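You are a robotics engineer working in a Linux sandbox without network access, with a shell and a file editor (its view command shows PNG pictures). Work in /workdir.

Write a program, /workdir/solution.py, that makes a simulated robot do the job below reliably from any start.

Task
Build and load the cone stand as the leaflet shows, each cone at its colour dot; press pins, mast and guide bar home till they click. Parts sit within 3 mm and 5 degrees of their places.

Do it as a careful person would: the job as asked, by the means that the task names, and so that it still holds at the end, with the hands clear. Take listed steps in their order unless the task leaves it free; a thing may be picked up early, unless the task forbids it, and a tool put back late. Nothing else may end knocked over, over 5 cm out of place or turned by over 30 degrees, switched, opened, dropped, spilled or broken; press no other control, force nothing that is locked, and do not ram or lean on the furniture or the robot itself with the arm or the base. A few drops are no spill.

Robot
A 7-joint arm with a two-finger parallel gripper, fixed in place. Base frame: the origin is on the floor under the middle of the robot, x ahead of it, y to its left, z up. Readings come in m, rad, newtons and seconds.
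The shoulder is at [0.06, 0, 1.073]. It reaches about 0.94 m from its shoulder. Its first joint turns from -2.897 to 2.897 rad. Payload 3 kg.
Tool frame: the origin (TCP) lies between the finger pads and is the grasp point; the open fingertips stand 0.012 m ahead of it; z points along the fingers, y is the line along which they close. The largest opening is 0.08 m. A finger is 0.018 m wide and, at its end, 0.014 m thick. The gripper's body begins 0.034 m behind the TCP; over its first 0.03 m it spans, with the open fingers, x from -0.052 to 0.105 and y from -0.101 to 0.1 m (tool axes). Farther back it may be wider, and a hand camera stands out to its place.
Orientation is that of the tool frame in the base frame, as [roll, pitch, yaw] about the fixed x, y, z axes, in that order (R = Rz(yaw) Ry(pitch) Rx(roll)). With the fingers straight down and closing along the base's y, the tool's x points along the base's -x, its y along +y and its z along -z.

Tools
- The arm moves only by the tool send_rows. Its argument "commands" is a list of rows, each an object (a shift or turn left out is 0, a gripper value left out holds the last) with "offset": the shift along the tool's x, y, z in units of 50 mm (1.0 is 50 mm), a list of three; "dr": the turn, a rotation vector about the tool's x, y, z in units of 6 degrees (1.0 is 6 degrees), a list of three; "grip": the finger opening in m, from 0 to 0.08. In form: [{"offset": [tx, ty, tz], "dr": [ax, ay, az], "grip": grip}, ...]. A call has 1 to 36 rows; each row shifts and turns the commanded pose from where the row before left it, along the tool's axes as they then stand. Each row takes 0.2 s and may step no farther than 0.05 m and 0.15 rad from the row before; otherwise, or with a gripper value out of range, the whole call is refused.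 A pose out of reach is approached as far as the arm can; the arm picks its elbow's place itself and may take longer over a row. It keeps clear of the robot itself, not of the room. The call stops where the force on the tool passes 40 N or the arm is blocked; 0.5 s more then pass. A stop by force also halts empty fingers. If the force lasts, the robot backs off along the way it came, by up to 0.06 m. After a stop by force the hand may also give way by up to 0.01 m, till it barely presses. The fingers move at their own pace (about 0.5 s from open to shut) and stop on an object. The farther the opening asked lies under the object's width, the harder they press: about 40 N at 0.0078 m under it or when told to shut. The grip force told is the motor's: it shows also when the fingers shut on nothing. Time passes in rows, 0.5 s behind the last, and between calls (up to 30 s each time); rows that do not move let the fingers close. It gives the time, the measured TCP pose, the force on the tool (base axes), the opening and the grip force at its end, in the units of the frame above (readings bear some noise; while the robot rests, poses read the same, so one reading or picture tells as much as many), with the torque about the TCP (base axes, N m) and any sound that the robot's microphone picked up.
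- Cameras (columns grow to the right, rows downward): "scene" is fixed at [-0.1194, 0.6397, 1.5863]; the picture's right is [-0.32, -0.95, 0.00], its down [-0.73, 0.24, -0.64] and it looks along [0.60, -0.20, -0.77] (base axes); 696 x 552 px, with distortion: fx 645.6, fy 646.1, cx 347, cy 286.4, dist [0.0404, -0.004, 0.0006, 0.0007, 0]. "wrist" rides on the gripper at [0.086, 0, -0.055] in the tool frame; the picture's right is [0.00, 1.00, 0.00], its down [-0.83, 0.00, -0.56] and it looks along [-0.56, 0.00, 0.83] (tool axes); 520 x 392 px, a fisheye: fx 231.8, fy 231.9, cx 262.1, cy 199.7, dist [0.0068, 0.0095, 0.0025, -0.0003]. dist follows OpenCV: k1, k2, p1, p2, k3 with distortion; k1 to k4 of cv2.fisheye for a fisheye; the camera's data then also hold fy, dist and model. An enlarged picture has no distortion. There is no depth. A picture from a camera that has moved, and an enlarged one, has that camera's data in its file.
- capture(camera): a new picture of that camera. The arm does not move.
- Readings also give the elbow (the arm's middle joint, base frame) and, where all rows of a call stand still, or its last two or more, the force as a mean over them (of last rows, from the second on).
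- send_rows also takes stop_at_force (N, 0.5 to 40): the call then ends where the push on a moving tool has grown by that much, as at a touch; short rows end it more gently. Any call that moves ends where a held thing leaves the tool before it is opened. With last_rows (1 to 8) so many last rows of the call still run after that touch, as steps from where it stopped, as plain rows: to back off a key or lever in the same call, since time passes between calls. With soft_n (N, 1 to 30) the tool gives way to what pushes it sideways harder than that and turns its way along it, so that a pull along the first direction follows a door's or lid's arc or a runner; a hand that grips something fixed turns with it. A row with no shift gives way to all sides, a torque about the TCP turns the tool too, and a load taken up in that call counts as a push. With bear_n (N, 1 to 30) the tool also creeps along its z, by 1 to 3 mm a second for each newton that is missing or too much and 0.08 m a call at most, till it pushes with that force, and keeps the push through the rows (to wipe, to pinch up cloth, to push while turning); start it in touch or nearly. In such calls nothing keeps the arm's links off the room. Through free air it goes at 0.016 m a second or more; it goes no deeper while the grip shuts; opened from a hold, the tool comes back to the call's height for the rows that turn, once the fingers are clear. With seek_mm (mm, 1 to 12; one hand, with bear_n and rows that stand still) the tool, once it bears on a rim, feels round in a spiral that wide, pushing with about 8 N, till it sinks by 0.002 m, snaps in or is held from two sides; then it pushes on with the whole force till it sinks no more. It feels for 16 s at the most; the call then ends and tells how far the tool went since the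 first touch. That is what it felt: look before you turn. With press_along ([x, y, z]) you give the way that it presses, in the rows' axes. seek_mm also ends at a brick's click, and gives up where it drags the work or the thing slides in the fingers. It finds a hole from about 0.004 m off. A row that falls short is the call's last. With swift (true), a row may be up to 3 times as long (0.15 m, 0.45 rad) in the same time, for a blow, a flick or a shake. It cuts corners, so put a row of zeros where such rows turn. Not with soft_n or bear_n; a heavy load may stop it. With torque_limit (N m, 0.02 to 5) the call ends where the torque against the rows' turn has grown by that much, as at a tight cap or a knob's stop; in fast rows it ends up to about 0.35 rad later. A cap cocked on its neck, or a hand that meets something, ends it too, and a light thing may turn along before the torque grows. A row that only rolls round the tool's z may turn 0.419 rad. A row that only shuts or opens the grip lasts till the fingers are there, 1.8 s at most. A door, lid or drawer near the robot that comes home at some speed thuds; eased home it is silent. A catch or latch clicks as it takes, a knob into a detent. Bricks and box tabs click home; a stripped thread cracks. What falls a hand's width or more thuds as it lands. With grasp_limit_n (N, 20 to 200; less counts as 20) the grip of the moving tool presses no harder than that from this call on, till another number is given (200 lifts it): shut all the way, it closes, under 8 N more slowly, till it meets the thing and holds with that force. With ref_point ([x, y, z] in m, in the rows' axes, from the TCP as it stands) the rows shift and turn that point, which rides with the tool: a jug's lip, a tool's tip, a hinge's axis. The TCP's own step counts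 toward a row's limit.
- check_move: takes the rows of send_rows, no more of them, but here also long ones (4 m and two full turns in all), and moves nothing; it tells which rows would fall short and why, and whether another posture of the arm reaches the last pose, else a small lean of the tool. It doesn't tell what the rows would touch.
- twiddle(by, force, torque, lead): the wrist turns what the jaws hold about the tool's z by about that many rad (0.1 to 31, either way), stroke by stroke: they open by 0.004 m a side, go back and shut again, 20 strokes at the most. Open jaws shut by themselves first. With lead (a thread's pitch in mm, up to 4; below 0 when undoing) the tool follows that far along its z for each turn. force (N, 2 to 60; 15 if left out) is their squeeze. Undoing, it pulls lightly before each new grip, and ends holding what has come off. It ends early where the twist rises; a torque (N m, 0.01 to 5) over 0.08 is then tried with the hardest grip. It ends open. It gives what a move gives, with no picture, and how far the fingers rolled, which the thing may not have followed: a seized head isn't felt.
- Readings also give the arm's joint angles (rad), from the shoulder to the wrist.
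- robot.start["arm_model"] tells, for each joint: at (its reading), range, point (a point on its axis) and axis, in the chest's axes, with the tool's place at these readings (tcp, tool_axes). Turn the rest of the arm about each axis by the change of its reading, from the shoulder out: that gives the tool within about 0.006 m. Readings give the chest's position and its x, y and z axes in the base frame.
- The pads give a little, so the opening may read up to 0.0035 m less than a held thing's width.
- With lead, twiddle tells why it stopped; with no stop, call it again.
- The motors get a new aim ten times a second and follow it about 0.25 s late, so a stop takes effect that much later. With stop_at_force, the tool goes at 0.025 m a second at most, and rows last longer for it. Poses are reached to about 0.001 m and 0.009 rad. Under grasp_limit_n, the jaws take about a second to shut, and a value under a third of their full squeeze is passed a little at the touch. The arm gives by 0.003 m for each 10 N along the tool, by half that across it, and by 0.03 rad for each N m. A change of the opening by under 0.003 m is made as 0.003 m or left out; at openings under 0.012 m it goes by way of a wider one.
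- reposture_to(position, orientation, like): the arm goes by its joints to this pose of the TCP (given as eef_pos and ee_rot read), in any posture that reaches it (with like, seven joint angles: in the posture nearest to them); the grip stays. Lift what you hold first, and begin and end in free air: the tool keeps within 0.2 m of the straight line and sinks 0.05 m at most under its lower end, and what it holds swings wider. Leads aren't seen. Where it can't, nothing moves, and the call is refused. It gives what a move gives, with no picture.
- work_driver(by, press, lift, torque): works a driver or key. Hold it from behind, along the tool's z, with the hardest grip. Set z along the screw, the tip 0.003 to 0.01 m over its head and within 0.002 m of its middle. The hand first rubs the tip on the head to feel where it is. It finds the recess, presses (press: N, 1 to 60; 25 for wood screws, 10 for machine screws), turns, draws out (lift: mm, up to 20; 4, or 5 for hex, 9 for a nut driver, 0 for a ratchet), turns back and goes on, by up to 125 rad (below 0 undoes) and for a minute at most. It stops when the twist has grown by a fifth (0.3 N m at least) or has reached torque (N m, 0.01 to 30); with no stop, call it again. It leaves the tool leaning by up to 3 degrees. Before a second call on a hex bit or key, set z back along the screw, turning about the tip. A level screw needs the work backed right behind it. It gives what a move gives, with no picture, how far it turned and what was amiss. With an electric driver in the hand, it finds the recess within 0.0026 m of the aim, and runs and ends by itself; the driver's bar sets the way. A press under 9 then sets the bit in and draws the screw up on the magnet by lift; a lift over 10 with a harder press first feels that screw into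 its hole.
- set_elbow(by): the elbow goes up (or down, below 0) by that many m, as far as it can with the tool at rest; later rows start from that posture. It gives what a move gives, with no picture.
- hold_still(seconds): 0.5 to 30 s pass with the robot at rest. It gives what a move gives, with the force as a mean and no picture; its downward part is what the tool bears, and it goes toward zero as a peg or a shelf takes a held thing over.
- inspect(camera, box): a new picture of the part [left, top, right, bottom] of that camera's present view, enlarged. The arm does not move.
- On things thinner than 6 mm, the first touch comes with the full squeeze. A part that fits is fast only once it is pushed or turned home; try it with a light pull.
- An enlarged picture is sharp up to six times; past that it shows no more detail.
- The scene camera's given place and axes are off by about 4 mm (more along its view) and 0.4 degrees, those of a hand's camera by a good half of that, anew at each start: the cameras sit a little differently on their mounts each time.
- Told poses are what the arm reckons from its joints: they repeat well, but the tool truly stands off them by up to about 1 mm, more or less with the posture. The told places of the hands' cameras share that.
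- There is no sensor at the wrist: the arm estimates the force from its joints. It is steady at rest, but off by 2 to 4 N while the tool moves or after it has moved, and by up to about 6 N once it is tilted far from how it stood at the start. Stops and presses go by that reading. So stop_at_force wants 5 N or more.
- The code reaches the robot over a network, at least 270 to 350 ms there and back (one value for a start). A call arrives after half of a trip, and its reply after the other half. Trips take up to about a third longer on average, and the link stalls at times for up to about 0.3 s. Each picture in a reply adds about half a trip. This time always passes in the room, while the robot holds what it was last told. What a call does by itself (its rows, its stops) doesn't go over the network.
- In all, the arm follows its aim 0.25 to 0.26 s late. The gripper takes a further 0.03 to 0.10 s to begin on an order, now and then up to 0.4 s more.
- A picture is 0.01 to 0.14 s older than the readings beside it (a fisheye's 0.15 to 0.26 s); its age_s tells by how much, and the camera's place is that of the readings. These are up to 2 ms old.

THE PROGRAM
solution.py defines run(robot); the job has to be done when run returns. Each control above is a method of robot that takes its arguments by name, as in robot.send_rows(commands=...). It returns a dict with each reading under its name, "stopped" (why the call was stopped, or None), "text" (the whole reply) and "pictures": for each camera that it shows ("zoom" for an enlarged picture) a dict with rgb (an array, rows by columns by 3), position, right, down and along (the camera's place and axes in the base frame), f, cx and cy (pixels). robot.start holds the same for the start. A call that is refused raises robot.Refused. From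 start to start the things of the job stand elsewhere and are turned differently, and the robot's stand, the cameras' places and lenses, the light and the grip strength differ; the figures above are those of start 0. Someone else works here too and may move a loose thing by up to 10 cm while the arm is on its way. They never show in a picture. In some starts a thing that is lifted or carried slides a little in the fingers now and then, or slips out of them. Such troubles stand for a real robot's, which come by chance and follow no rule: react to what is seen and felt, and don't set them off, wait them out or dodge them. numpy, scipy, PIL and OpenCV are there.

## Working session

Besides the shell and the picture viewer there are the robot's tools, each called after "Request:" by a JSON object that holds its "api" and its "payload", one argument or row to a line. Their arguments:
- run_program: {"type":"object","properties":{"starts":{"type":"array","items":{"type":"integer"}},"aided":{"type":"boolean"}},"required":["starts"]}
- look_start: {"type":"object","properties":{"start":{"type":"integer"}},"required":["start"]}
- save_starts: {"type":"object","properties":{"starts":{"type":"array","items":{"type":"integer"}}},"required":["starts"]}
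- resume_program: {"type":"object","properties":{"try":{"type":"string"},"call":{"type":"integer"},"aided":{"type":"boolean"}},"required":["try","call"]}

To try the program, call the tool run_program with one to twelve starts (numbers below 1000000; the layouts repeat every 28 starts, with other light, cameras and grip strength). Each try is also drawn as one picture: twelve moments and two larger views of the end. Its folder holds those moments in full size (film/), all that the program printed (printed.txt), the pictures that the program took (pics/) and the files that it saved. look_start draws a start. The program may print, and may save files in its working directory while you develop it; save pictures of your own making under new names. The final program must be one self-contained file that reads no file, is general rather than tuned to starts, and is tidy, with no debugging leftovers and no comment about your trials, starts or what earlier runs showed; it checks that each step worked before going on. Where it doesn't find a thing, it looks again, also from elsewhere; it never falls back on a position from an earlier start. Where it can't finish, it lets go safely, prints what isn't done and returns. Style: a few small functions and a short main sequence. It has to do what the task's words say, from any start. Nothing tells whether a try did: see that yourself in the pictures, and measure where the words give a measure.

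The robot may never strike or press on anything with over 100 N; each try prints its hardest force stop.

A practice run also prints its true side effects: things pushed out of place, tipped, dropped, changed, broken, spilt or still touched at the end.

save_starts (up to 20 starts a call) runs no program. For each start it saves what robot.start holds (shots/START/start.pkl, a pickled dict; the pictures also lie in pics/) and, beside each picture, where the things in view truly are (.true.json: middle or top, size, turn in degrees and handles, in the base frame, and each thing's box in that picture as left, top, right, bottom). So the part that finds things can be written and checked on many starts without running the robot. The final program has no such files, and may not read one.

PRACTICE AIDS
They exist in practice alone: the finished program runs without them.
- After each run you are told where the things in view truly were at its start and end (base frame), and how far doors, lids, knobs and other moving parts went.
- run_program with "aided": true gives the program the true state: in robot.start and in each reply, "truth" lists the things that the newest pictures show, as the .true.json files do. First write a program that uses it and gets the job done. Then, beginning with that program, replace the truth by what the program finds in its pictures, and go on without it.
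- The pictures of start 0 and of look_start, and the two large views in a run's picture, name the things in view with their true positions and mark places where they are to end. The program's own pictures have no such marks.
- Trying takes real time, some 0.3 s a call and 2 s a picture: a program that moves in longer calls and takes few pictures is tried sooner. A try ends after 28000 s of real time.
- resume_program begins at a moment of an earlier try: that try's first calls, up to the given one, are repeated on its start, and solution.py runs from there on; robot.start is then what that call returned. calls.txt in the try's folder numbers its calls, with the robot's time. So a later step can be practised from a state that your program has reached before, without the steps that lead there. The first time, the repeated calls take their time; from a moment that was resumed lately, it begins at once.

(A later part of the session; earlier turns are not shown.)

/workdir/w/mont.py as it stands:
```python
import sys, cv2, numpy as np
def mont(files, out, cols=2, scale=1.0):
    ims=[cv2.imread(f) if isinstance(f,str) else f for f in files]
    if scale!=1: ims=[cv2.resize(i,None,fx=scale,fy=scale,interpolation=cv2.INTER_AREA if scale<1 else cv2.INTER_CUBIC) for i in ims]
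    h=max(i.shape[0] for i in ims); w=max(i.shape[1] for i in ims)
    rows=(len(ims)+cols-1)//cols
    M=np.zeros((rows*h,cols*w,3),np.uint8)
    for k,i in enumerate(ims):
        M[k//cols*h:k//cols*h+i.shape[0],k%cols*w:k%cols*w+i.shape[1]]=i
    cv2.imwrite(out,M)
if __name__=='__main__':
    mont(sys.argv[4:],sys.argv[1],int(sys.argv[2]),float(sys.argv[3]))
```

```bash
cd /workdir; cat w/dbg.py w/inj.py w/mkres.py w/ev.py w/q.py
```

```text
import pickle, traceback
np.set_printoptions(precision=1,suppress=True,linewidth=200)
_N=[0]; _B=[None]; _DROP=[None]; _RNG=[None]; _LEFT=[0]
_INJECT={}; _MOST=0
def note(*a):
    with open('notes.txt','a') as f: print(f'[{_N[0]}]',*[round(x,4) if isinstance(x,float) else x for x in a],file=f)
def tell(p):
    b=_B[0].base
    return p.kind.name[:4].strip()+'(%.0f,%.0f,%.0f|%.0f^%.0f)'%(*b.inv(p.middle)*1e3,angle(p.pose.axis,Z)/DEG,np.arctan2(*(b.R.T@p.pose.R@p.kind.long_way)[1::-1])/DEG)
def _cold(x):
    if isinstance(x,View): return ('view',dict(x.__dict__,told=(x.told.p,x.told.R),pose=(x.pose.p,x.pose.R),blurs={},rgb=cv2.imencode('.png',x.rgb)[1],hidden=np.packbits(x.hidden),shape=x.hidden.shape))
    if isinstance(x,Pose): return ('pose',(x.p,x.R))
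    if isinstance(x,Part): return ('part',(x.kind.name,x.pose.p,x.pose.R))
    if isinstance(x,(list,tuple)): return ('list',[_cold(y) for y in x])
    return ('raw',x)
def keep(tag,*a):
    with open('log.pkl','ab') as f: pickle.dump((tag,_N[0],_cold(a)),f)
_init=Bench.__init__
def _new(s,r): _init(s,r); _B[0]=s
Bench.__init__=_new
_pick=pick
def pick(bench,part,grasp):
    _DROP[0]=None
    if not _pick(bench,part,grasp): return False
    if _LEFT[0]>0 and _RNG[0].random()<_INJECT.get(part.kind.name.split()[-1],0): _DROP[0]=int(_RNG[0].integers(2,12)); _LEFT[0]-=1
    return True
class _Spy:
    def __init__(s,r): s.r=r; s.start=r.start; s.Refused=r.Refused
    def __getattr__(s,name):
        def call(**k):
            drop=name=='send_rows' and _DROP[0] is not None
            if drop:
                rows=[dict(r) for r in k['commands']]; i=min(_DROP[0],len(rows)-1); _DROP[0]=None
                rows[i]['grip']=min(_B[0].arm.opening+0.014,0.08); k=dict(commands=rows[:i+2]); note('  INJECT',i,'of',len(rows))
            r=getattr(s.r,name)(**k); _N[0]+=1
            if drop: r=dict(r,stopped='injected',gripper_force=0.0)
            if r.get('stopped') and 'as was asked' not in r['stopped']: note('  STOPPED',r['stopped'][:200])
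            if r.get('heard'): note('  HEARD',r['heard'])
            for key in r:
                if 'reach' in key: note('  REACH',key,r[key])
            if 'joint angles' in r: keep('q',name,list(r['joint angles']),list(r['eef_pos']),list(r['ee_rot']),r['gripper_width'],r['gripper_force'],r['time_s'])
            if r.get('truth'): keep('truth',str(r['truth']))
            return r
        return call
_advance=advance
def advance(b):
    keep('state',b.loose,b.fitted,[(k.name,i) for k,i in b.jobs],b.posts,b.arm.mount,b.base,b.stations,b.arm.offset,b.arm.pose,b.arm.clicked,b.suspects)
    return _advance(b)
_stock=Bench.take_stock
def _take(b):
    _stock(b); keep('start',{k:v for k,v in b.arm.robot.start.items() if k!='truth'},b.furniture)
Bench.take_stock=_take
_SEED=[0]
_run=run
def run(robot):
    _RNG[0]=np.random.default_rng(int(robot.start['pictures']['wrist']['rgb'].sum())+_SEED[0]); _LEFT[0]=_MOST
    try: _run(_Spy(robot))
    except Exception: print(traceback.format_exc()[-900:])
_INJECT=dict(pin=0.35,pad=0.1,holder=0.0,cone=0.2,mast=0.6,bar=0.6); _MOST=5
# mkres.py RUN [CALL 'python'] : list the states, or build a resume program
import sys,pickle,base64,zlib,subprocess
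f=open(f'runs/{sys.argv[1]}/log.pkl','rb'); L={}; S=[]
while True:
    try: t,n,a=pickle.load(f)
    except EOFError: break
    if t in('start','survey'): L.setdefault(t,a)
    if t=='state':
        S.append((n,len(a[1][2][1]),a[1][2][1][0][1][0][1][:4]))
        if len(sys.argv)>2 and n==int(sys.argv[2]): L[t]=a
if len(sys.argv)<3: print(*{n:f'{n}:{k}{c}' for n,c,k in S}.values()); sys.exit()
assert 'state' in L
open('w/_r.py','w').write(f"_CALL={sys.argv[2]}\n_BLOB={base64.b64encode(zlib.compress(pickle.dumps(L)))!r}\n"+(sys.argv[3] if len(sys.argv)>3 else '')+'\n')
subprocess.run(['./build.sh','w/dbg.py','w/res.py','w/_r.py'])
# ev.py RUN... : the troubles and what followed
import sys,glob,re
for pre in sys.argv[1:]:
  for d in sorted(glob.glob(f'runs/{pre}*')):
    L=open(d+'/notes.txt').read().replace(' \n      ','\n@').split('\n'); print('==',d[5:],open(d+'/printed.txt').read()[-60:].strip()); pick=''; seen=set(); odd=False
    for l in L:
        if 'PICK' in l:
            pick=l; m=re.search(r'\|(\d+)\^.*cost (\S+)',l); odd=int(m[1])>3 or float(m[2])>3
            if odd: print('  ',l)
        elif 'INJECT' in l or 'left the tool' in l: print('  ',pick.split(' cost')[0] if not odd else '',re.sub(r'\s+',' ',l)[:45])
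        elif l.startswith('@'):
            q=float(l.split()[-1]); key=re.sub(r'\d\b','',l.split('->')[1].split('^')[0])
            if q>0.28 and key not in seen: print('        ',l[1:])
            seen.add(key)
        elif 'TROUBLE' in l and 'stopped on' not in l: print('  ',l[:60])
        elif ('STOPPED' in l and 'injected' not in l and 'sank' not in l) or 'REACH' in l: print('  ',l[:110])
        elif odd and re.search(r'\] (pick|grip|hand|down|check|seek)',l): print('      ',l[:125])
exec(open('w/dev.py').read())
run=sys.argv[1]; a,b=map(int,sys.argv[2:4]); base=next(log(run,['survey']))[3]
for t,n,name,q,p,r,w,f,ti in log(run,['q']):
    if a<=n<=b:
        P=base.inv@Pose(p,Rotation.from_euler('xyz',r).as_matrix()); print(n,name[:5],f't{ti:.1f}',np.round(P.p*1e3,1),f'yaw{yaw_of(P.R)/DEG:.0f} tilt{angle(P.axis,-Z)/DEG:.1f} w{w*1e3:.1f} f{f}',np.round(q,2))
```

```bash
cd /workdir && sed -n 165,172p runs/019_start29/calls.txt | cut -c1-400; cat w/res.py; cat w/e9.py; cat solution.py | tail -30; ls runs | tail -12
```

```text
165 300.5 s inspect
166 302.0 s send_rows
167 304.4 s send_rows
168 305.8 s send_rows
169 308.1 s send_rows
170 313.3 s send_rows
171 313.7 s inspect
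172 318.6 s send_rows

def _warm(x):
    t,d=x
    if t=='view':
        v=View.__new__(View); v.__dict__.update(d); v.told=Pose(*d['told']); v.pose=Pose(*d['pose']); v.rgb=cv2.imdecode(d['rgb'],1); v.hidden=np.unpackbits(d['hidden'])[:d['shape'][0]*d['shape'][1]].reshape(d['shape']); v.blurs={}; return v
    if t=='pose': return Pose(*d)
    if t=='part': return Part({k.name:k for k in COUNTS}[d[0]],Pose(*d[1:]))
    if t=='list': return [_warm(y) for y in d]
    return d
def run(robot):
    import base64,zlib
    L={t:_warm(a) for t,a in pickle.loads(zlib.decompress(base64.b64decode(_BLOB))).items()}
    spy=_Spy(robot); spy.start=L['start'][0]; _N[0]=_CALL; _RNG[0]=np.random.default_rng(_SEED[0]); _LEFT[0]=_MOST
    def restore(b):
        b.loose,b.fitted,jobs,b.posts,b.arm.mount,b.base,b.stations,b.arm.offset,b.arm.pose,b.arm.clicked,b.suspects=L['state']
        b.jobs=[({k.name:k for k in COUNTS}[k],i) for k,i in jobs]; b.furniture=L['start'][1]
        views=L['survey'][0]; b.first_sight=[tints(v,b.base) for v in views]
        keep('survey',views,b.base); keep('start',*L['start'])
        b.arm.reading=robot.start if 'eef_pos' in robot.start else spy.hold_still(seconds=0.5)
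        _HOOK(b)
    Bench.take_stock=restore
    try: _run(spy)
    except Exception: print(traceback.format_exc()[-900:])
def _HOOK(b): pass
import numpy as np
def run(robot):
    rng=np.random.default_rng(1); at=np.zeros(3); stops=0; W=[]; F=[]
    for i in range(CYCLES):
        to=rng.normal(size=3)*(0.7,0.7,0.2)/50
        robot.send_rows(commands=[{"offset":(to-at).tolist(),"grip":0.08},{},{}]); at=to
        r=robot.send_rows(commands=[{"grip":SQ},{},{},{}]); first=r
        if r['stopped']:
            stops+=1; r=robot.send_rows(commands=[AGAIN,{},{},{}])
        W.append(r['gripper_width']); F.append(r['gripper_force'])
        if 'passed' in str(r['stopped'])+str(first['stopped']) or np.linalg.norm(r['ft_force'])>8: print(i,first['stopped'],first['gripper_width'],r['stopped'],r['gripper_width'],r['ft_force'],r['eef_pos'])
        if 'passed' in str(r['stopped'])+str(first['stopped']) or max(F[-8:])<0.4: break
    print([(round(w*1e3),f) for w,f in zip(W,F)][-14:])
    print('cycles',i+1,'stops',stops,'width',np.percentile(W,[0,2,10,50,90,98,100]),'force',np.percentile(F,[0,2,10,50,90,98,100]))
    robot.send_rows(commands=[{"grip":0.08},{},{}])
def run(robot):
    def show(r):
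        print(r["time_s"], r["eef_pos"], r["gripper_width"], r["gripper_force"], r["ft_force"], r["stopped"], r.get("heard"))
    show(robot.start)
    for _ in range(2):
        show(robot.send_rows(commands=[{"offset": [0, 0, 0], "dr": [0, 0, 0], "grip": 0.047}, {}, {}, {}]))
    robot.capture(camera="wrist")
    robot.capture(camera="scene")
018_start39
019_start29
019_start33
019_start38
019_start39
019_start40
019_start57
020_start29
021_start29
022_start29
023_start29
024_start29
```

```bash
cd /workdir && python3 w/ev.py 019_start57 019_start40 | cut -c1-160
```

```text
== 019_start57 it is not in sight and within reach). Not fitted: guide bar
   [34] PICK pin(-84,-102,20|0^-92) [39] INJECT 2 of 9
         pin(-84,-102,20|0^-92) -> pin(-85,-101,20|0^-64) 0.58
   [157] PICK felt(236,38,-11|0^148) [162] INJECT 9 of 16
         felt(65,20,4|0^-0) -> felt(62,20,4|0^0) 0.75
   [245] PICK felt(328,128,-11|0^173) [250] STOPPED stopped in row 4: the held thin
   [259] TROUBLE it does not sit right
         felt(117,0,4|0^-0) -> felt(117,0,4|0^-0) 0.78
   [404] PICK red(-355,161,33|0^-28) cost 4.86 rise 0 119 40
       [406] pick q 0.69 [ 0.2 -1.1 -0.4] 0.2792
       [409] grip 0.0458 37.0 [-0.  -0.2  0.4]
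       [413] hand q 0.42 0.42 [-0.2 -0.1  0.8] [-0.3  0.4  0.8] [-0.5 -0.1  0. ] 0.0458 36.5
       [418] down -0.2 of 0.0 [-0.4 -1. ] [-0.6, 0.2, -0.1] False 180 41
       [421] check q 0.71 [ 0.4 -1.2 -0.7] [-0.4  0.  57.3]
   [421] PICK mast(166,128,83|0^-149) [427] INJECT 2 of 12
         mast(166,128,83|0^-149) -> mast(165,129,83|0^-72) 0.69
   [497] TROUBLE it is not in sight and within reach
         guid(-18,158,-9|0^5) -> guid(-19,157,-10|1^5) 0.49
   [541] TROUBLE it is not in sight and within reach
   [585] TROUBLE it is not in sight and within reach
   [629] TROUBLE it is not in sight and within reach
== 019_start40 ple cone, yellow cone, teal cone, red cone, mast, guide bar
   [18] PICK pin(-84,-102,20|0^-172) [23] INJECT 2 of 9
         pin(-66,-160,-23|74^92) -> pin(-68,-159,-22|77^92) 0.55
   [74] PICK pin(15,-101,21|1^-65) [79] INJECT 10 of 11
         pin(-117,-0,27|0^0) -> pin(-118,3,38|4^98) 0.77
         pin(-117,4,37|175^16) -> pin(-118,3,38|176^-83) 0.58
   [130] PICK pin(-118,3,38|4^98) cost 1.62 rise 0 98 4
       [132] pick q 0.75 [-0.3 -0.1  0.3] 1.1226
       [135] grip 0.0079 35.3 [-0.2  0.1  0.6]
       [137] hand q 0.74 0.74 [ 0.6  0.2 -0.2] [ 1.  -0.1 -0.2] [0.2 0.3 0. ] 0.0079 35.0
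       [140] down 3.6 of 0.0 [ 0.1 -0.1] [0.1, 0.5, 0.4] False 105 1
       [147] check q 0.73 [-1.   0.7  1. ] [ 0.3  0.  57.3]
   [163] PICK pin(-134,-102,21|0^178) [168] INJECT 8 of 12
         pin(99,-22,1|94^37) -> pin(94,-22,4|90^41) 0.54
   [219] PICK pin(94,-22,4|90^41) cost 7.89 rise 13 -139 40
       [221] pick q 0.58 [ 0.5  0.2 -0.2] 0.3754
       [224] grip 0.0067 34.9 [ 0.6  0.6 -1.7]
       [227] hand q 0.78 0.78 [-0.3  0.1  1.1] [ 0.  -0.4  1.4] [ 0.9  0.6 -0. ] 0.0067 33.9
       [232] seek None
       [232] down 11.0 of 0.0 [-3.  -0.6] [-0.8, 3.3, 5.2] False 0 49
       [235] check q 0.18 [-0.3  4.3 -0.1] [ 1.1 -0.7 57.3]
   [235] TROUBLE it is not where it was put
         pin(-0,-4,20|62^-173) -> pin(4,-0,16|69^-180) 0.58
   [285] PICK pin(4,-0,18|69^-180) cost 2.38 rise 6 0 21
       [288] pick q 0.27 [-1.2 -0.1 -0.4] 1.0104
       [291] grip 0.0068 34.7 [-0.2 -0.4 -0.2]
       [295] hand q 0.19 0.29 [-0.1  0.2 14. ] [ 45.7  -0.1 -56.9] [ -0.2 -66.6   0.1] 0.007 35.5
   [295] TROUBLE there is no room to set it down
         pin(4,-0,18|69^-180) -> pin(1,1,8|83^-180) 0.58
         pin(-75,3,-1|103^163) -> pin(-74,6,5|89^-8) 0.57
         pin(-36,-5,-1|86^175) -> pin(-75,5,2|93^-7) 0.58
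   [349] PICK pin(1,1,9|83^-180) cost 3.71 rise 6 0 7
       [352] pick q 0.54 [-0.9 -0.8 -0.3] 0.2096
       [355] grip 0.0068 34.0 [-0.5 -0.1  0.1]
       [357] hand q 0.59 0.59 [-0.5  0.1  0.8] [-0.5  0.2  0.2] [-0.9 -0.8 -0. ] 0.0068 35.0
       [362] check q 0.45 [-0.5 -0.1 -0.2] [  0.4 -57.3  -0. ]
   [362] PICK pin(-68,-159,-19|77^92) cost 4.39 rise 7 92 37
       [364] pick q 0.23 [-3.  -1.3 -0.4] 0.9565
   [364] PICK pin(180,-90,-18|90^-90) cost 7.57 rise 13 90 30
       [366] pick q 0.69 [ 0.1 -1.3  0.3] 0.1024
       [369] grip 0.0065 35.0 [-0.2 -0.6 -1.7]
       [371] hand q 0.73 0.73 [0.3 0.2 0.1] [-0.1  0.4 -0.6] [-0.2 -0.6  0. ] 0.0065 34.8
       [376] down 3.7 of 0.0 [ 1.5 -0.2] [-1.1, 1.4, -6.5] False 0 61
       [379] check q 0.72 [-0.   0.5  1. ] [-0.1  0.  57.3]
   [398] PICK pin(-71,-161,-19|103^-89) cost 1.97 rise 9 91 3
       [400] pick q 0.51 [ 2.9 -1.2 -0.6] 1.8496
       [403] grip 0.0065 34.9 [ 0.1  0.1 -2.5]
       [407] hand q 0.52 0.53 [-2.8  0.2  3.1] [-2.5  0.2  1.3] [ 0.  -1.5  0. ] 0.0065 34.9
   [409]   STOPPED stopped in row 2: the force on the tool passed its limit at 40 N (the readings are from after 
       [412] check q 0.54 [-0.2 -0.8  0.2] [  0.1 -57.3  -0.1]
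   [412] PICK pin(210,-91,-18|90^-90) cost 7.50 rise 13 90 30
       [414] pick q 0.69 [-0.1 -0.5  0.1] 0.0612
       [417] grip 0.0067 34.8 [-0.2 -0.5 -2.1]
       [419] hand q 0.73 0.73 [ 0.3  0.2 -0.1] [ 0.3  0.1 -0. ] [0.1 0.  0. ] 0.0067 35.2
       [424] down 1.8 of 0.0 [-1.   0.4] [0.0, 0.6, -5.7] False 0 60
       [427] check q 0.71 [-0.3  0.3  0.2] [-0.6 -0.2 57.3]
   [456] TROUBLE it does not sit right
         felt(-118,-0,9|12^-0) -> felt(-117,0,10|12^-0) 0.70
   [520] PICK felt(-117,0,9|12^-101) cost 4.79 rise 8 -131 50
       [523] pick q 0.61 [ 0.1 -0.7  0. ] 0.2328
       [526] grip 0.0488 6.8 [-0.  -1.3  1.2]
    [527] STOPPED stopped in row 3: the held thin
         felt(-405,-240,-18|0^0) -> felt(-425,-248,-38|152^-17) 0.29
   [572] PICK felt(-118,0,9|11^-122) cost 4.01 rise 6 -136 51
       [574] pick q 0.62 [ 0.1 -0.6  0.3] 0.4547
       [577] grip 0.0481 4.1 [-1.2 -0.6  0.3]
       [580] hand q 0.59 0.59 [-0.7 -0.6  1.3] [-2.1  0.8 -0.2] [-4.4 -8.  -3.6] 0.0477 2.4
       [582] hand q 0.60 0.60 [ 0.1 -0.1 -0.1] [ 0.1 -0.  -0.1] [-0.2 -0.1 -0.3] 0.0477 2.8
       [584] down 37.4 of 37.4 [-0.3  0.6] [-2.7, 1.6, -0.9] False 30 49
       [587] check q 0.50 [ 0.5 -0.6  4.1] [-1.8  4.7 57.1]
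   [587] TROUBLE it does not sit right
   [625] PICK felt(-118,1,10|13^-144) cost 3.57 rise 2 -144 53
       [627] pick q 0.58 [-0.  -0.7  0.4] 0.6034
       [630] grip 0.0479 4.1 [ 0.2 -0.2 -0.4]
    [630] INJECT 11 of 36
         felt(-205,-70,-28|0^0) -> felt(-202,-74,-18|0^0) 0.74
   [675] PICK felt(236,39,-11|0^161) [680] STOPPED stopped in row 3: the held thin
   [688] TROUBLE it does not sit right
   [728] PICK felt(-118,0,10|12^-97) cost 4.59 rise 8 -127 51
       [730] pick q 0.60 [ 0.3 -0.8 -0.2] 0.6923
       [733] grip 0.0479 7.6 [-1.  -1.3  0.7]
    [734] STOPPED stopped in row 3: the held thin
         felt(-118,0,10|12^-97) -> felt(-118,0,9|12^-96) 0.71
   [779] PICK felt(-118,0,9|12^-133) cost 3.80 rise 3 -133 52
       [781] pick q 0.61 [ 0.  -0.5  0. ] 0.4522
       [784] grip 0.0482 5.5 [-0.7 -0.1  0.5]
       [787] hand q 0.58 0.58 [-0.1  0.3  0.7] [-1.1  0.  -0.2] [ 1.  -6.2  0.8] 0.0477 3.2
       [789] hand q 0.59 0.59 [-0.1 -0.1  0.1] [-0.1  0.   0. ] [-0.2 -0.4 -0.2] 0.0477 2.7
       [791] down 42.8 of 42.9 [ 0.5 -0.1] [-3.5, 2.9, 1.8] False 30 47
       [794] check q 0.53 [ 1.4 -0.8  5.9] [-2.1 -3.3 57.2]
   [794] TROUBLE it does not sit right
```

```bash
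cd /workdir && cat > solution.py <<'EOF'
def run(robot):
    def show(r):
        print(r["time_s"], r["eef_pos"], r["gripper_width"], r["gripper_force"], r["ft_force"], r["stopped"], r.get("heard"))
    show(robot.start)
    r = robot.send_rows(commands=[{"offset": [0, 0, 0], "dr": [0, 0, 0], "grip": 0.047}, {}, {}, {}])
    show(r); print(r["text"])
    show(robot.send_rows(commands=[{}, {}, {}, {}]))
    show(robot.hold_still(seconds=1))
    robot.capture(camera="wrist")
    show(robot.send_rows(commands=[{"offset": [0, 0, -0.4]}, {"offset": [0, 0, -0.4]}, {}, {}]))
    robot.capture(camera="wrist")
EOF
cat runs/024_start29/printed.txt | cut -c1-300
```

```text
304.4 [0.7405, 0.2854, 0.7651] 0.08 0.1 [-1.6, -1.2, 1.4] None None
305.8 [0.7406, 0.2855, 0.7655] 0.0453 5.6 [-1.5, -1.0, 1.8] stopped in row 4: the held thing left the tool; the commanded pose is now the measured one None
308.1 [0.7409, 0.2853, 0.766] 0.048 4.4 [4.9, -10.6, -0.8] stopped in row 4: the force on the tool passed its limit at 95 N (the readings are from after the stop); the commanded pose is now the measured one None
```

Request:
{"api": "resume_program", "payload": {
  "try": "019_start29",
  "call": 167,
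  "aided": true
}}

```text
start 29: the program ran to its end; ended at 313 s after 6 calls; force stops 1, the hardest at 95 N; side effects: none; picture: runs/025_start29/film.png
truly, at the start (base frame, m): felt pad middle [0.739, 0.414, 0.76], turned -45.0 degrees; cone holder middle [0.453, 0.374, 0.769], turned -165.0 degrees; overlock cone middle [0.215, 0.735, 0.804], turned -110.0 degrees; felt pad middle [0.804, 0.349, 0.76], turned -45.0 degrees; cone holder middle [0.511, 0.332, 0.769], turned -148.0 degrees; overlock cone middle [0.366, 0.73, 0.804], turned 131.0 degrees; felt pad middle [0.675, 0.35, 0.76], turned -45.0 degrees; cone holder middle [0.632, 0.277, 0.769], turned 80.0 degrees; overlock cone middle [0.318, 0.663, 0.804], turned -136.0 degrees; felt pad middle [0.74, 0.285, 0.76], turned -45.0 degrees; cone holder middle [0.654, 0.155, 0.769], turned 75.0 degrees; overlock cone middle [0.344, 0.854, 0.804], turned -123.0 degrees; spool pin middle [0.315, 0.513, 0.791], turned -45.0 degrees; spool pin middle [0.35, 0.477, 0.791], turned -45.0 degrees; spool pin middle [0.385, 0.442, 0.791], turned -45.0 degrees; spool pin middle [0.421, 0.407, 0.791], turned -45.0 degrees
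truly, at the end (base frame, m): felt pad middle [0.741, 0.411, 0.76], turned -46.0 degrees; cone holder middle [0.456, 0.367, 0.769], turned -166.0 degrees; overlock cone middle [0.219, 0.734, 0.804], turned -111.0 degrees; felt pad middle [0.806, 0.347, 0.76], turned -46.0 degrees; cone holder middle [0.514, 0.324, 0.769], turned -150.0 degrees; overlock cone middle [0.371, 0.726, 0.804], turned 129.0 degrees; felt pad middle [0.678, 0.348, 0.76], turned -47.0 degrees; cone holder middle [0.635, 0.265, 0.769], turned 77.0 degrees; overlock cone middle [0.322, 0.661, 0.804], turned -137.0 degrees; felt pad middle [0.741, 0.289, 0.764], turned -39.0 degrees; cone holder middle [0.654, 0.142, 0.769], turned 74.0 degrees; overlock cone middle [0.349, 0.851, 0.804], turned -125.0 degrees; spool pin middle [0.567, 0.398, 0.798], turned -69.0 degrees; spool pin middle [0.513, 0.454, 0.798], turned -61.0 degrees; spool pin middle [0.458, 0.51, 0.798], turned 56.0 degrees; spool pin middle [0.404, 0.566, 0.798], turned -40.0 degrees
304.4 [0.7405, 0.2854, 0.7651] 0.08 0.1 [-1.6, -1.2, 1.4] None None
305.8 [0.7406, 0.2855, 0.7655] 0.0453 5.6 [-1.5, -1.0, 1.8] stopped in row 4: the held thing left the tool; the commanded pose is now the measured one None
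time_s: 305.8
eef_pos: [0.7406, 0.2855, 0.7655]
ee_rot: [-3.142, -0.002, -2.834]
ft_force: [-1.5, -1.0, 1.8]
mean force: [-1.76, -1.13, 1.5]
torque: [0.02, -0.29, 0.18]
gripper_width: 0.0453
gripper_force: 5.6
joint angles: [0.651, 1.051, -0.353, 1.29, 0.401, 0.871, -0.105]
elbow: [0.3259, 0.1669, 1.1629]
joints allow a turn about the tool's z of: [2.269, -4.014]
chest position: [0.0, -0.0001, 1.0731]
chest axes: [[1.0, 0.0, 0.0], [0.0, 1.0, 0.0], [0.0, 0.0, 1.0]]
stopped in row 4: the held thing left the tool; the commanded pose is now the measured one
308.1 [0.7409, 0.2853, 0.766] 0.048 4.4 [4.9, -10.6, -0.8] stopped in row 4: the force on the tool passed its limit at 95 N (the readings are from after the stop); the commanded pose is now the measured one None
310.0 [0.7404, 0.2858, 0.766] 0.0477 3.5 [4.0, -10.0, -0.8] None None
312.2 [0.7388, 0.2908, 0.806] 0.0465 0.2 [-1.3, -1.2, 0.1] None None
```

```bash
cd /workdir && for r in 020 021 022 023; do echo == $r; cut -c1-330 runs/${r}_start29/printed.txt; done; grep -c "left the tool\|held thin" runs/01[4-9]*/notes.txt | tr '\n' ' '; ls runs/025_start29/pics
```

```text
== 020
304.4 [0.7405, 0.2854, 0.7651] 0.08 0.1 [-1.6, -1.2, 1.4] None None
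306.0 [0.7405, 0.2855, 0.7652] 0.062 0.0 [-1.7, -1.2, 1.3] None None
308.0 [0.7405, 0.2855, 0.7652] 0.058 0.0 [-1.7, -1.1, 1.4] None None
310.1 [0.7405, 0.2855, 0.7652] 0.0552 0.1 [-1.9, -1.1, 1.2] None None
311.7 [0.7405, 0.2855, 0.7654] 0.0508 2.0 [-1.6, -1.1, 1.8] stopped in row 3: the held thing left the tool; the commanded pose is now the measured one None
313.7 [0.7406, 0.2856, 0.7656] 0.0487 3.0 [-1.7, -1.0, 1.7] stopped in row 3: the held thing left the tool; the commanded pose is now the measured one None
315.6 [0.7406, 0.2854, 0.7657] 0.044 3.2 [-1.7, -1.1, 1.3] stopped in row 3: the held thing left the tool; the commanded pose is now the measured one None
317.6 [0.7407, 0.2855, 0.7661] 0.04 3.5 [-1.8, -1.0, 1.4] stopped in row 3: the held thing left the tool; the commanded pose is now the measured one None
== 021
cycles 200 stops 68 width [0.0418 0.0459 0.0465 0.0477 0.057 ] force [ 0.    0.    0.2   3.61 17.6 ]
== 022
cycles 110 stops 93 width [0.0493 0.0496 0.0499 0.0502 0.0512 0.0515 0.0518] force [0.    0.    0.78  1.4   2.3   3.082 3.2  ]
== 023
84 None 0.0471 None 0.0471 [-2.5, -0.6, 8.4] [0.7418, 0.2859, 0.7762]
[(47, 0.1), (47, 0.0), (48, 0.1), (47, 0.3), (47, 0.0), (47, 0.5), (47, 0.0), (47, 0.0), (47, 0.0), (47, 0.1), (47, 0.1), (47, 0.0), (47, 0.1), (47, 0.0)]
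cycles 92 stops 53 width [0.044  0.0453 0.0453 0.0471 0.0477 0.048  0.057 ] force [0.0000e+00 0.0000e+00 1.0000e-02 2.6000e+00 4.3800e+00 1.9588e+01
 2.2700e+01]
runs/014_start31/notes.txt:0 runs/014_start56/notes.txt:0 runs/016_start28/notes.txt:2 runs/016_start29/notes.txt:1 runs/016_start30/notes.txt:2 runs/016_start32/notes.txt:1 runs/016_start34/notes.txt:2 runs/016_start35/notes.txt:1 runs/017_start33/notes.txt:0 runs/017_start36/notes.txt:1 runs/017_start38/notes.txt:0 runs/017_start39/notes.txt:0 runs/017_start40/notes.txt:0 runs/017_start41/notes.txt:1 runs/019_start29/notes.txt:9 runs/019_start33/notes.txt:0 runs/019_start38/notes.txt:0 runs/019_start39/notes.txt:0 runs/019_start40/notes.txt:3 runs/019_start57/notes.txt:1 204_wrist.json
204_wrist.png
206_wrist.json
206_wrist.png
```

```bash
cd /workdir && python3 w/mont.py w/m.png 2 1.4 runs/025_start29/pics/204_wrist.png runs/025_start29/pics/206_wrist.png; grep -h -B3 "held thin" runs/016*/notes.txt runs/017*/notes.txt runs/019_start{29,40,57}/notes.txt | grep -v "^--" | cut -c1-110 | head -90
```

```text
[89] check q 0.73 [-0.1  1.   0.1] [-0.4  0.1 57.3]
[89] CHOOSE felt pad [327.4  38.4 -15. ] cost 0.68 rise 0 60 0
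[91] pick q 0.70 [-0.4  1.  -0.2] 0.1367
[94]   STOPPED stopped in row 3: the held thing left the tool; the commanded pose is now the measured one
[94] grip 0.0452 3.2
[95]   STOPPED stopped in row 3: the held thing left the tool; the commanded pose is now the measured one
[55] CHOOSE pin [ -34.5 -101.9  -22.1] cost 0.01 rise 0 120 0
[57] pick q 0.69 [-0.7  0.3  0.4] 0.7398
[60] grip 0.0081 29.5
[61]   STOPPED stopped in row 5: the held thing left the tool; the commanded pose is now the measured one
[97] check q 0.75 [0.1 0.8 0.4] [-0.1  0.  57.3]
[97] CHOOSE felt pad [328.4  38.8 -15. ] cost 0.68 rise 0 60 0
[99] pick q 0.73 [-1.2 -0.4  0.6] 0.2284
[102]   STOPPED stopped in row 3: the held thing left the tool; the commanded pose is now the measured one
[127] check q 0.73 [ 0.  -0.3 -0.1] [ 0.1 -0.2 57.3]
[127] CHOOSE felt pad [328.8 129.  -15. ] cost 0.68 rise 0 60 0
[129] pick q 0.66 [-1.7 -0.8  0.5] 0.1971
[132]   STOPPED stopped in row 2: the held thing left the tool; the commanded pose is now the measured one
[49] CHOOSE pin [ -34.2 -101.7  -22.1] cost 0.00 rise 0 120 0
[51] pick q 0.72 [-0.4  0.5  0.3] 0.7837
[54] grip 0.0081 36.0
[55]   STOPPED stopped in row 11: the held thing left the tool; the commanded pose is now the measured one
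[188] CHOOSE holder [166.5 -94.  -22. ] cost 0.11 rise 0 75 0
[190] pick q 0.67 [-0.4 -0.2  0.5] 0.179
[193] grip 0.032 38.0
[194]   STOPPED stopped in row 5: the held thing left the tool; the commanded pose is now the measured one
[303] CHOOSE guide bar [219.2 -80.4 -22.5] cost 0.59 rise 0 0 0
[306] pick q 0.40 [ 2.2 -0.5  0.1] 0.3107
[309] grip 0.0152 38.4
[310]   STOPPED stopped in row 4: the held thing left the tool; the commanded pose is now the measured one
[239] CHOOSE red cone [-378.6   36.6  -22. ] cost 0.21 rise 0 120 10
[241] pick q 0.68 [ 0.6 -1.6  0.4] 0.3818
[244] grip 0.0449 35.2
[245]   STOPPED stopped in row 12: the held thing left the tool; the commanded pose is now the measured one
[106] PICK felt(327,38,-11|0^100) cost 0.68 rise 0 55 0
[108] pick q 0.69 [-0.4  0.8 -0.6] 0.0257
[111] grip 0.0475 2.6 [-0.1  0.  -0. ]
[112]   STOPPED stopped in row 8: the held thing left the tool; the commanded pose is now the measured one
[277] check q 0.54 [-0.  -0.5  1.5] [ -0.  -57.3   0.9]
[277] PICK felt(204,99,-18|0^80) cost 1.39 rise 5 -10 0
[280] pick q 0.67 [ 0.2 -0.1  0.3] 0.1287
[283]   STOPPED stopped in row 4: the held thing left the tool; the commanded pose is now the measured one
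[163] check q 0.75 [-0.   0.9  0.4] [ 0.3  0.3 57.3]
[163] PICK felt(328,39,-11|0^108) cost 0.68 rise 0 63 0
[165] pick q 0.71 [-0.9  0.   0.3] 0.1348
[168]   STOPPED stopped in row 4: the held thing left the tool; the commanded pose is now the measured one
[178] down 66.7 of 31.7 [ 0.7 -1.4] [-1.0, -1.0, -0.3] False 45 10
[182] hand q 0.31 0.37 [ 1.3 -0.3 -1.3] [-3.9 -0.  -3.5] [ -2.3 -37.6   0.6] 0.0474 2.4
[184] hand q 0.51 0.51 [ 0.8 -0.4 -0.9] [ 0.9 -0.3 -0.8] [-0.1  1.3 -0.1] 0.0474 2.5
[189]   STOPPED stopped in row 1: the held thing left the tool; the commanded pose is now the measured one
      hold(580,285,-5|90^60) -> hold(580,301,-9|124^-55) 0.18
[314] PICK felt(236,39,-11|0^113) cost 0.68 rise 0 83 0
[316] pick q 0.71 [2.4 0.1 0.3] 0.1592
[319]   STOPPED stopped in row 3: the held thing left the tool; the commanded pose is now the measured one
      felt(-390,-230,-18|0^0) -> felt(-398,-225,-10|26^26) 0.24
[385] PICK felt(240,34,-9|21^-64) cost 0.87 rise 0 116 11
[387] pick q 0.70 [-0.1 -0.1  1.9] 0.244
[390]   STOPPED stopped in row 4: the held thing left the tool; the commanded pose is now the measured one
[391]   STOPPED stopped in row 2: the held thing left the tool; the commanded pose is now the measured one
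      hold(20,245,-5|90^50) -> hold(2,243,7|33^91) 0.38
[477] PICK felt(240,34,-9|20^-64) cost 0.87 rise 0 116 10
[479] pick q 0.70 [ 0.2 -0.   2. ] 0.3668
[482]   STOPPED stopped in row 4: the held thing left the tool; the commanded pose is now the measured one
      felt(-395,-230,-18|0^0) -> felt(-400,-226,-21|154^10) 0.24
[546] PICK felt(241,32,-8|23^-64) cost 1.11 rise 0 116 3
[548] pick q 0.71 [ 0.2 -0.   0.5] 0.4344
[551]   STOPPED stopped in row 3: the held thing left the tool; the commanded pose is now the measured one
      felt(-395,-230,-18|0^0) -> felt(-397,-239,-8|154^12) 0.27
[618] PICK felt(242,28,-8|22^-79) cost 0.87 rise 0 101 12
[620] pick q 0.72 [ 0.2 -0.2  0.3] 0.1594
[623]   STOPPED stopped in row 2: the held thing left the tool; the commanded pose is now the measured one
[674] grip 0.048 3.7 [ 0.2 -0.2  0.3]
[676] hand q 0.71 0.71 [-0.4  0.   0.4] [-0.4  0.1  0.4] [-0.5 -0.3 -0.1] 0.048 3.9
[681] down 66.6 of 30.7 [ 0.6 -0.2] [1.7, -0.9, -0.8] False 120 9
[682]   STOPPED stopped in row 1: the held thing left the tool; the commanded pose is now the measured one
[520] PICK felt(-117,0,9|12^-101) cost 4.79 rise 8 -131 50
[523] pick q 0.61 [ 0.1 -0.7  0. ] 0.2328
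[526] grip 0.0488 6.8 [-0.  -1.3  1.2]
[527]   STOPPED stopped in row 3: the held thing left the tool; the commanded pose is now the measured one
      felt(-405,-240,-18|0^0) -> felt(-408,-241,-11|154^-28) 0.26
[675] PICK felt(236,39,-11|0^161) cost 0.68 rise 0 71 0
[677] pick q 0.73 [-1.1 -0.3  0.2] 0.2016
[680]   STOPPED stopped in row 3: the held thing left the tool; the commanded pose is now the measured one
[728] PICK felt(-118,0,10|12^-97) cost 4.59 rise 8 -127 51
[730] pick q 0.60 [ 0.3 -0.8 -0.2] 0.6923
[733] grip 0.0479 7.6 [-1.  -1.3  0.7]
[734]   STOPPED stopped in row 3: the held thing left the tool; the commanded pose is now the measured one
[245] check q 0.70 [ 0.3 -2.3 -0.7] [ 0.1  0.  57.3]
[245] PICK felt(328,128,-11|0^173) cost 1.46 rise 1 68 20
[247] pick q 0.67 [-1.9  0.3 -0.2] 0.0195
```

View /workdir/w/m.png

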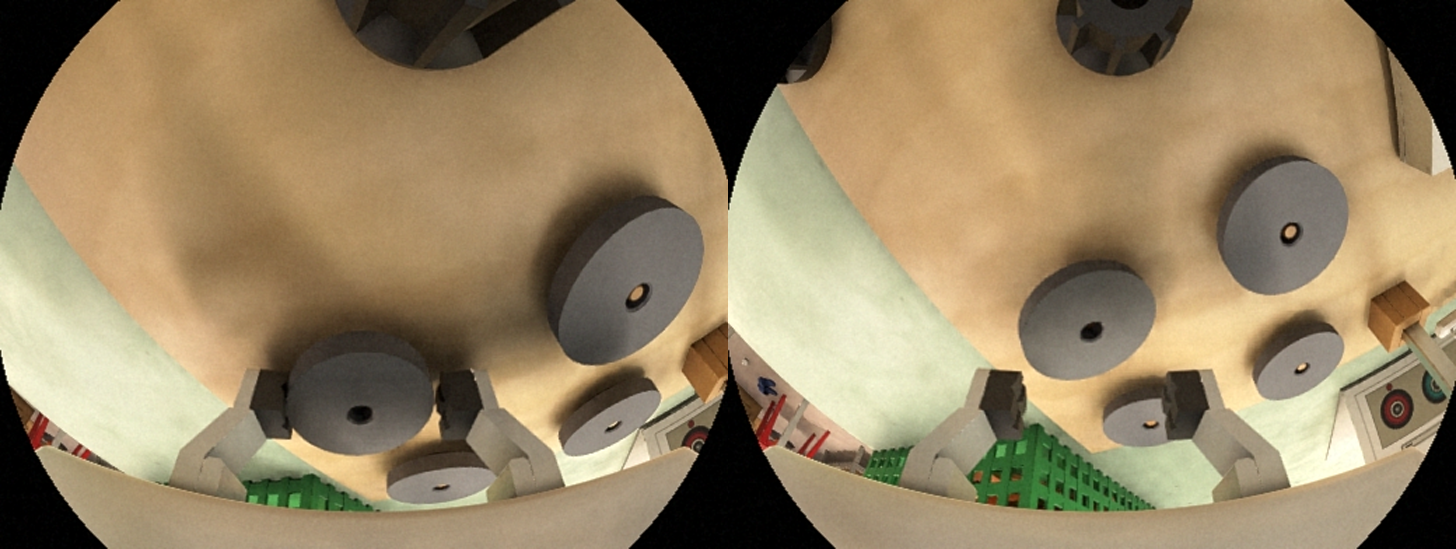

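```bash
cd /workdir && cat > solution.py <<'EOF'
def run(robot):
    def show(r):
        print(r["time_s"], r["eef_pos"], r["gripper_width"], r["gripper_force"], r["ft_force"], r["stopped"], r.get("heard"))
    r = robot.send_rows(commands=[{"offset": [0, 0, 0], "dr": [0, 0, 0], "grip": 0.047}, {}, {}, {}])
    show(r)
    show(robot.send_rows(commands=[{"offset": [0, 0, -0.4]}, {"offset": [0, 0, -0.4]}, {}, {}]))
    robot.capture(camera="wrist")
    for i in range(3):
        show(robot.hold_still(seconds=1))
EOF
```

```text
(no output)
```

Request:
{"api": "resume_program", "payload": {
  "try": "019_start29",
  "call": 167
}}

```text
start 29: the program ran to its end; ended at 314 s after 6 calls; force stops 0; side effects: none; picture: runs/026_start29/film.png
truly, at the start (base frame, m): felt pad middle [0.739, 0.414, 0.76], turned -45.0 degrees; cone holder middle [0.453, 0.374, 0.769], turned -165.0 degrees; overlock cone middle [0.215, 0.735, 0.804], turned -110.0 degrees; felt pad middle [0.804, 0.349, 0.76], turned -45.0 degrees; cone holder middle [0.511, 0.332, 0.769], turned -148.0 degrees; overlock cone middle [0.366, 0.73, 0.804], turned 131.0 degrees; felt pad middle [0.675, 0.35, 0.76], turned -45.0 degrees; cone holder middle [0.632, 0.277, 0.769], turned 80.0 degrees; overlock cone middle [0.318, 0.663, 0.804], turned -136.0 degrees; felt pad middle [0.74, 0.285, 0.76], turned -45.0 degrees; cone holder middle [0.654, 0.155, 0.769], turned 75.0 degrees; overlock cone middle [0.344, 0.854, 0.804], turned -123.0 degrees; spool pin middle [0.315, 0.513, 0.791], turned -45.0 degrees; spool pin middle [0.35, 0.477, 0.791], turned -45.0 degrees; spool pin middle [0.385, 0.442, 0.791], turned -45.0 degrees; spool pin middle [0.421, 0.407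, 0.791], turned -45.0 degrees
truly, at the end (base frame, m): felt pad middle [0.739, 0.414, 0.76], turned -45.0 degrees; cone holder middle [0.453, 0.374, 0.769], turned -165.0 degrees; overlock cone middle [0.215, 0.735, 0.804], turned -110.0 degrees; felt pad middle [0.804, 0.349, 0.76], turned -45.0 degrees; cone holder middle [0.511, 0.332, 0.769], turned -148.0 degrees; overlock cone middle [0.366, 0.73, 0.804], turned 131.0 degrees; felt pad middle [0.675, 0.35, 0.76], turned -45.0 degrees; cone holder middle [0.632, 0.277, 0.769], turned 80.0 degrees; overlock cone middle [0.318, 0.663, 0.804], turned -136.0 degrees; felt pad middle [0.74, 0.285, 0.76], turned -44.0 degrees; cone holder middle [0.654, 0.155, 0.769], turned 75.0 degrees; overlock cone middle [0.344, 0.854, 0.804], turned -123.0 degrees; spool pin middle [0.565, 0.407, 0.798], turned -68.0 degrees; spool pin middle [0.509, 0.461, 0.798], turned -60.0 degrees; spool pin middle [0.454, 0.516, 0.798], turned 56.0 degrees; spool pin middle [0.399, 0.572, 0.798], turned -39.0 degrees
305.8 [0.7406, 0.2855, 0.7655] 0.0453 5.6 [-1.5, -1.0, 1.8] stopped in row 4: the held thing left the tool; the commanded pose is now the measured one None
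308.0 [0.7398, 0.2851, 0.8054] 0.0474 0.0 [-0.6, -0.5, 0.9] None None
310.4 [0.7398, 0.2851, 0.8053] 0.0474 0.0 [-0.6, -0.4, 1.1] None None
312.3 [0.7398, 0.2851, 0.8053] 0.0474 0.1 [-0.7, -0.4, 0.9] None None
314.1 [0.7398, 0.2851, 0.8053] 0.0474 0.0 [-0.6, -0.4, 1.0] None None
```

```bash
cd /workdir && cat > w/e10.py <<'EOF'
import numpy as np
from scipy.spatial.transform import Rotation
def run(robot):
    rng=np.random.default_rng(1); home=np.array([0.7405,0.2854,0.7651]); R=Rotation.from_euler('xyz',robot.start['ee_rot']).as_matrix()
    S={'at':home.copy()}
    def go(pts,grip=None,**k):
        rows=[]; at=S['at']
        for p in pts: rows.append({'offset':((p-at)@R/0.05).tolist()}); at=p
        if grip is not None: rows[0]['grip']=grip
        r=robot.send_rows(commands=rows,**k); S['at']=np.array(r['eef_pos']) if r['stopped'] else at
        if r['stopped'] and 'passed' in r['stopped']: print('JOLT',r['stopped'][:70])
        return r
    Z=np.array([0,0,1.]); out={v:[] for v in VARIANTS}
    for i in range(CYCLES):
        for v in VARIANTS:
            p=home+rng.normal(size=3)*(0.0004,0.0004,0.0002)
            go([p,p],v[0]); a=go([p]*4,v[1]); 
            if a['stopped'] and v[2]: go([p]*4,v[1])
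            up=p+Z*0.05; side=up+np.array([-0.04,0.04,0])
            b=go([p+Z*0.025,up,up,(up+side)/2,side,side,(up+side)/2,up,up])
            if b['stopped']: b2=go([up,up,up])
            else: b2=b
            view=robot.hold_still(seconds=0.5) if b2['gripper_force']<1 else b2
            out[v].append(f"{'s' if a['stopped'] else '-'}{'S' if b['stopped'] else '-'}{a['gripper_width']*1e3:.0f}/{b2['gripper_force']:.0f}"+('' if view is b2 else f"({view['gripper_force']:.0f})"))
            go([p+Z*0.025,p+Z*0.012,p+Z*0.012]); c=go([p+Z*0.002,p+Z*0.002],stop_at_force=6); go([S['at']]*3,0.08)
    for v in VARIANTS: print(v,*out[v])
EOF
(echo 'CYCLES=14; VARIANTS=[(0.08,0.047,0),(0.08,0.0485,0),(0.08,0.05,0),(0.062,0.047,0),(0.062,0.049,0)]'; cat w/e10.py) > solution.py
```

```text
(no output)
```

Request:
{"api": "resume_program", "payload": {
  "try": "019_start29",
  "call": 167
}}

```text
start 29: the program ran to its end; ended at 1146 s after 489 calls; force stops 0; side effects: none; picture: runs/027_start29/film.png
truly, at the start (base frame, m): felt pad middle [0.739, 0.414, 0.76], turned -45.0 degrees; cone holder middle [0.453, 0.374, 0.769], turned -165.0 degrees; overlock cone middle [0.215, 0.735, 0.804], turned -110.0 degrees; felt pad middle [0.804, 0.349, 0.76], turned -45.0 degrees; cone holder middle [0.511, 0.332, 0.769], turned -148.0 degrees; overlock cone middle [0.366, 0.73, 0.804], turned 131.0 degrees; felt pad middle [0.675, 0.35, 0.76], turned -45.0 degrees; cone holder middle [0.632, 0.277, 0.769], turned 80.0 degrees; overlock cone middle [0.318, 0.663, 0.804], turned -136.0 degrees; felt pad middle [0.74, 0.285, 0.76], turned -45.0 degrees; cone holder middle [0.654, 0.155, 0.769], turned 75.0 degrees; overlock cone middle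 [0.344, 0.854, 0.804], turned -123.0 degrees; spool pin middle [0.315, 0.513, 0.791], turned -45.0 degrees; spool pin middle [0.35, 0.477, 0.791], turned -45.0 degrees; spool pin middle [0.385, 0.442, 0.791], turned -45.0 degrees; spool pin middle [0.421, 0.407, 0.791], turned -45.0 degrees
truly, at the end (base frame, m): felt pad middle [0.739, 0.414, 0.76], turned -45.0 degrees; cone holder middle [0.453, 0.374, 0.769], turned -165.0 degrees; overlock cone middle [0.215, 0.735, 0.804], turned -110.0 degrees; felt pad middle [0.804, 0.349, 0.76], turned -45.0 degrees; cone holder middle [0.511, 0.332, 0.769], turned -148.0 degrees; overlock cone middle [0.366, 0.73, 0.804], turned 131.0 degrees; felt pad middle [0.675, 0.35, 0.76], turned -45.0 degrees; cone holder middle [0.632, 0.277, 0.769], turned 80.0 degrees; overlock cone middle [0.318, 0.663, 0.804], turned -136.0 degrees; felt pad middle [0.717, 0.278, 0.76], turned -39.0 degrees; cone holder middle [0.654, 0.155, 0.769], turned 75.0 degrees; spool pin middle [0.565, 0.407, 0.798], turned -68.0 degrees; spool pin middle [0.509, 0.461, 0.798], turned -60.0 degrees; spool pin middle [0.454, 0.516, 0.798], turned 56.0 degrees; spool pin middle [0.399, 0.572, 0.798], turned -39.0 degrees; guide mast middle [0.689, 0.463, 0.854], turned -45.0 degrees
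(0.08, 0.047, 0) s-46/4 --47/0(0) --47/0(0) --47/0(0) --47/0(0) --47/0(0) --47/0(0) --47/0(0) --47/0(0) --47/0(0) --47/0(0) --47/0(0) --47/0(0) --47/0(0)
(0.08, 0.0485, 0) s-46/0(0) --48/0(0) --48/0(0) --48/0(0) --48/0(0) --48/0(0) --48/0(0) --48/0(0) --48/0(0) --48/0(0) --48/0(0) --48/0(0) --48/0(0) --48/0(0)
(0.08, 0.05, 0) --50/0(0) --50/0(0) --50/0(0) --50/0(0) --50/0(0) --50/0(0) --50/0(0) --50/0(0) --50/0(0) --50/0(0) --50/0(0) --50/0(0) --50/0(0) --50/0(0)
(0.062, 0.047, 0) s-45/0(0) --47/0(0) --47/0(0) --47/0(0) --47/0(0) --47/0(0) --47/0(0) --47/0(0) --47/0(0) --47/0(0) --47/0(0) --47/0(0) --47/0(0) --47/0(0)
(0.062, 0.049, 0) --49/0(0) --49/0(0) --49/0(0) --49/0(0) --49/0(0) --49/0(0) --49/0(0) --49/0(0) --49/0(0) --49/0(0) --49/0(0) --49/0(0) --49/0(0) --49/0(0)
```

```bash
cd /workdir && cat > w/e11.py <<'EOF'
import numpy as np
from scipy.spatial.transform import Rotation
def run(robot):
    rng=np.random.default_rng(1); home=np.array([0.7405,0.2854,0.7651]); R=Rotation.from_euler('xyz',robot.start['ee_rot']).as_matrix()
    S={'at':home.copy()}
    def go(pts,grips=(),**k):
        rows=[]; at=S['at']
        for p in pts: rows.append({'offset':((p-at)@R/0.05).tolist()}); at=p
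        for row,g in zip(rows,grips): row['grip']=g
        r=robot.send_rows(commands=rows,**k); S['at']=np.array(r['eef_pos']) if r['stopped'] else at
        if r['stopped'] and 'passed' in r['stopped']: print('JOLT',r['stopped'][:70])
        return r
    Z=np.array([0,0,1.]); out={v:[] for v in VARIANTS}
    for i in range(CYCLES):
        for v in VARIANTS:
            p=home+rng.normal(size=3)*(0.0005,0.0005,0.0002)
            go([p,p,p],[0.08],grasp_limit_n=200); t=robot.hold_still(seconds=0.5)['time_s'] if i<1 else 0
            a=go([p]*(3+len(v[1])),v[1],**({'grasp_limit_n':v[0]} if v[0] else {})); b=robot.hold_still(seconds=1)
            out[v].append(f"{'s' if a['stopped'] else '-'}{a['gripper_width']*1e3:.1f}/{a['gripper_force']:.0f}>{b['gripper_width']*1e3:.1f}/{b['gripper_force']:.0f}")
    for v in VARIANTS: print(v,*out[v])
    go([p,p,p],[0.08])
EOF
(echo 'CYCLES=10; VARIANTS=[(0,(0.047,)),(20,(0.047,)),(0,(0.059,0.056,0.053,0.05,0.047)),(0,(0.044,)),(0,(0.049,)),(20,(0.049,))]'; cat w/e11.py) > solution.py
```

```text
(no output)
```

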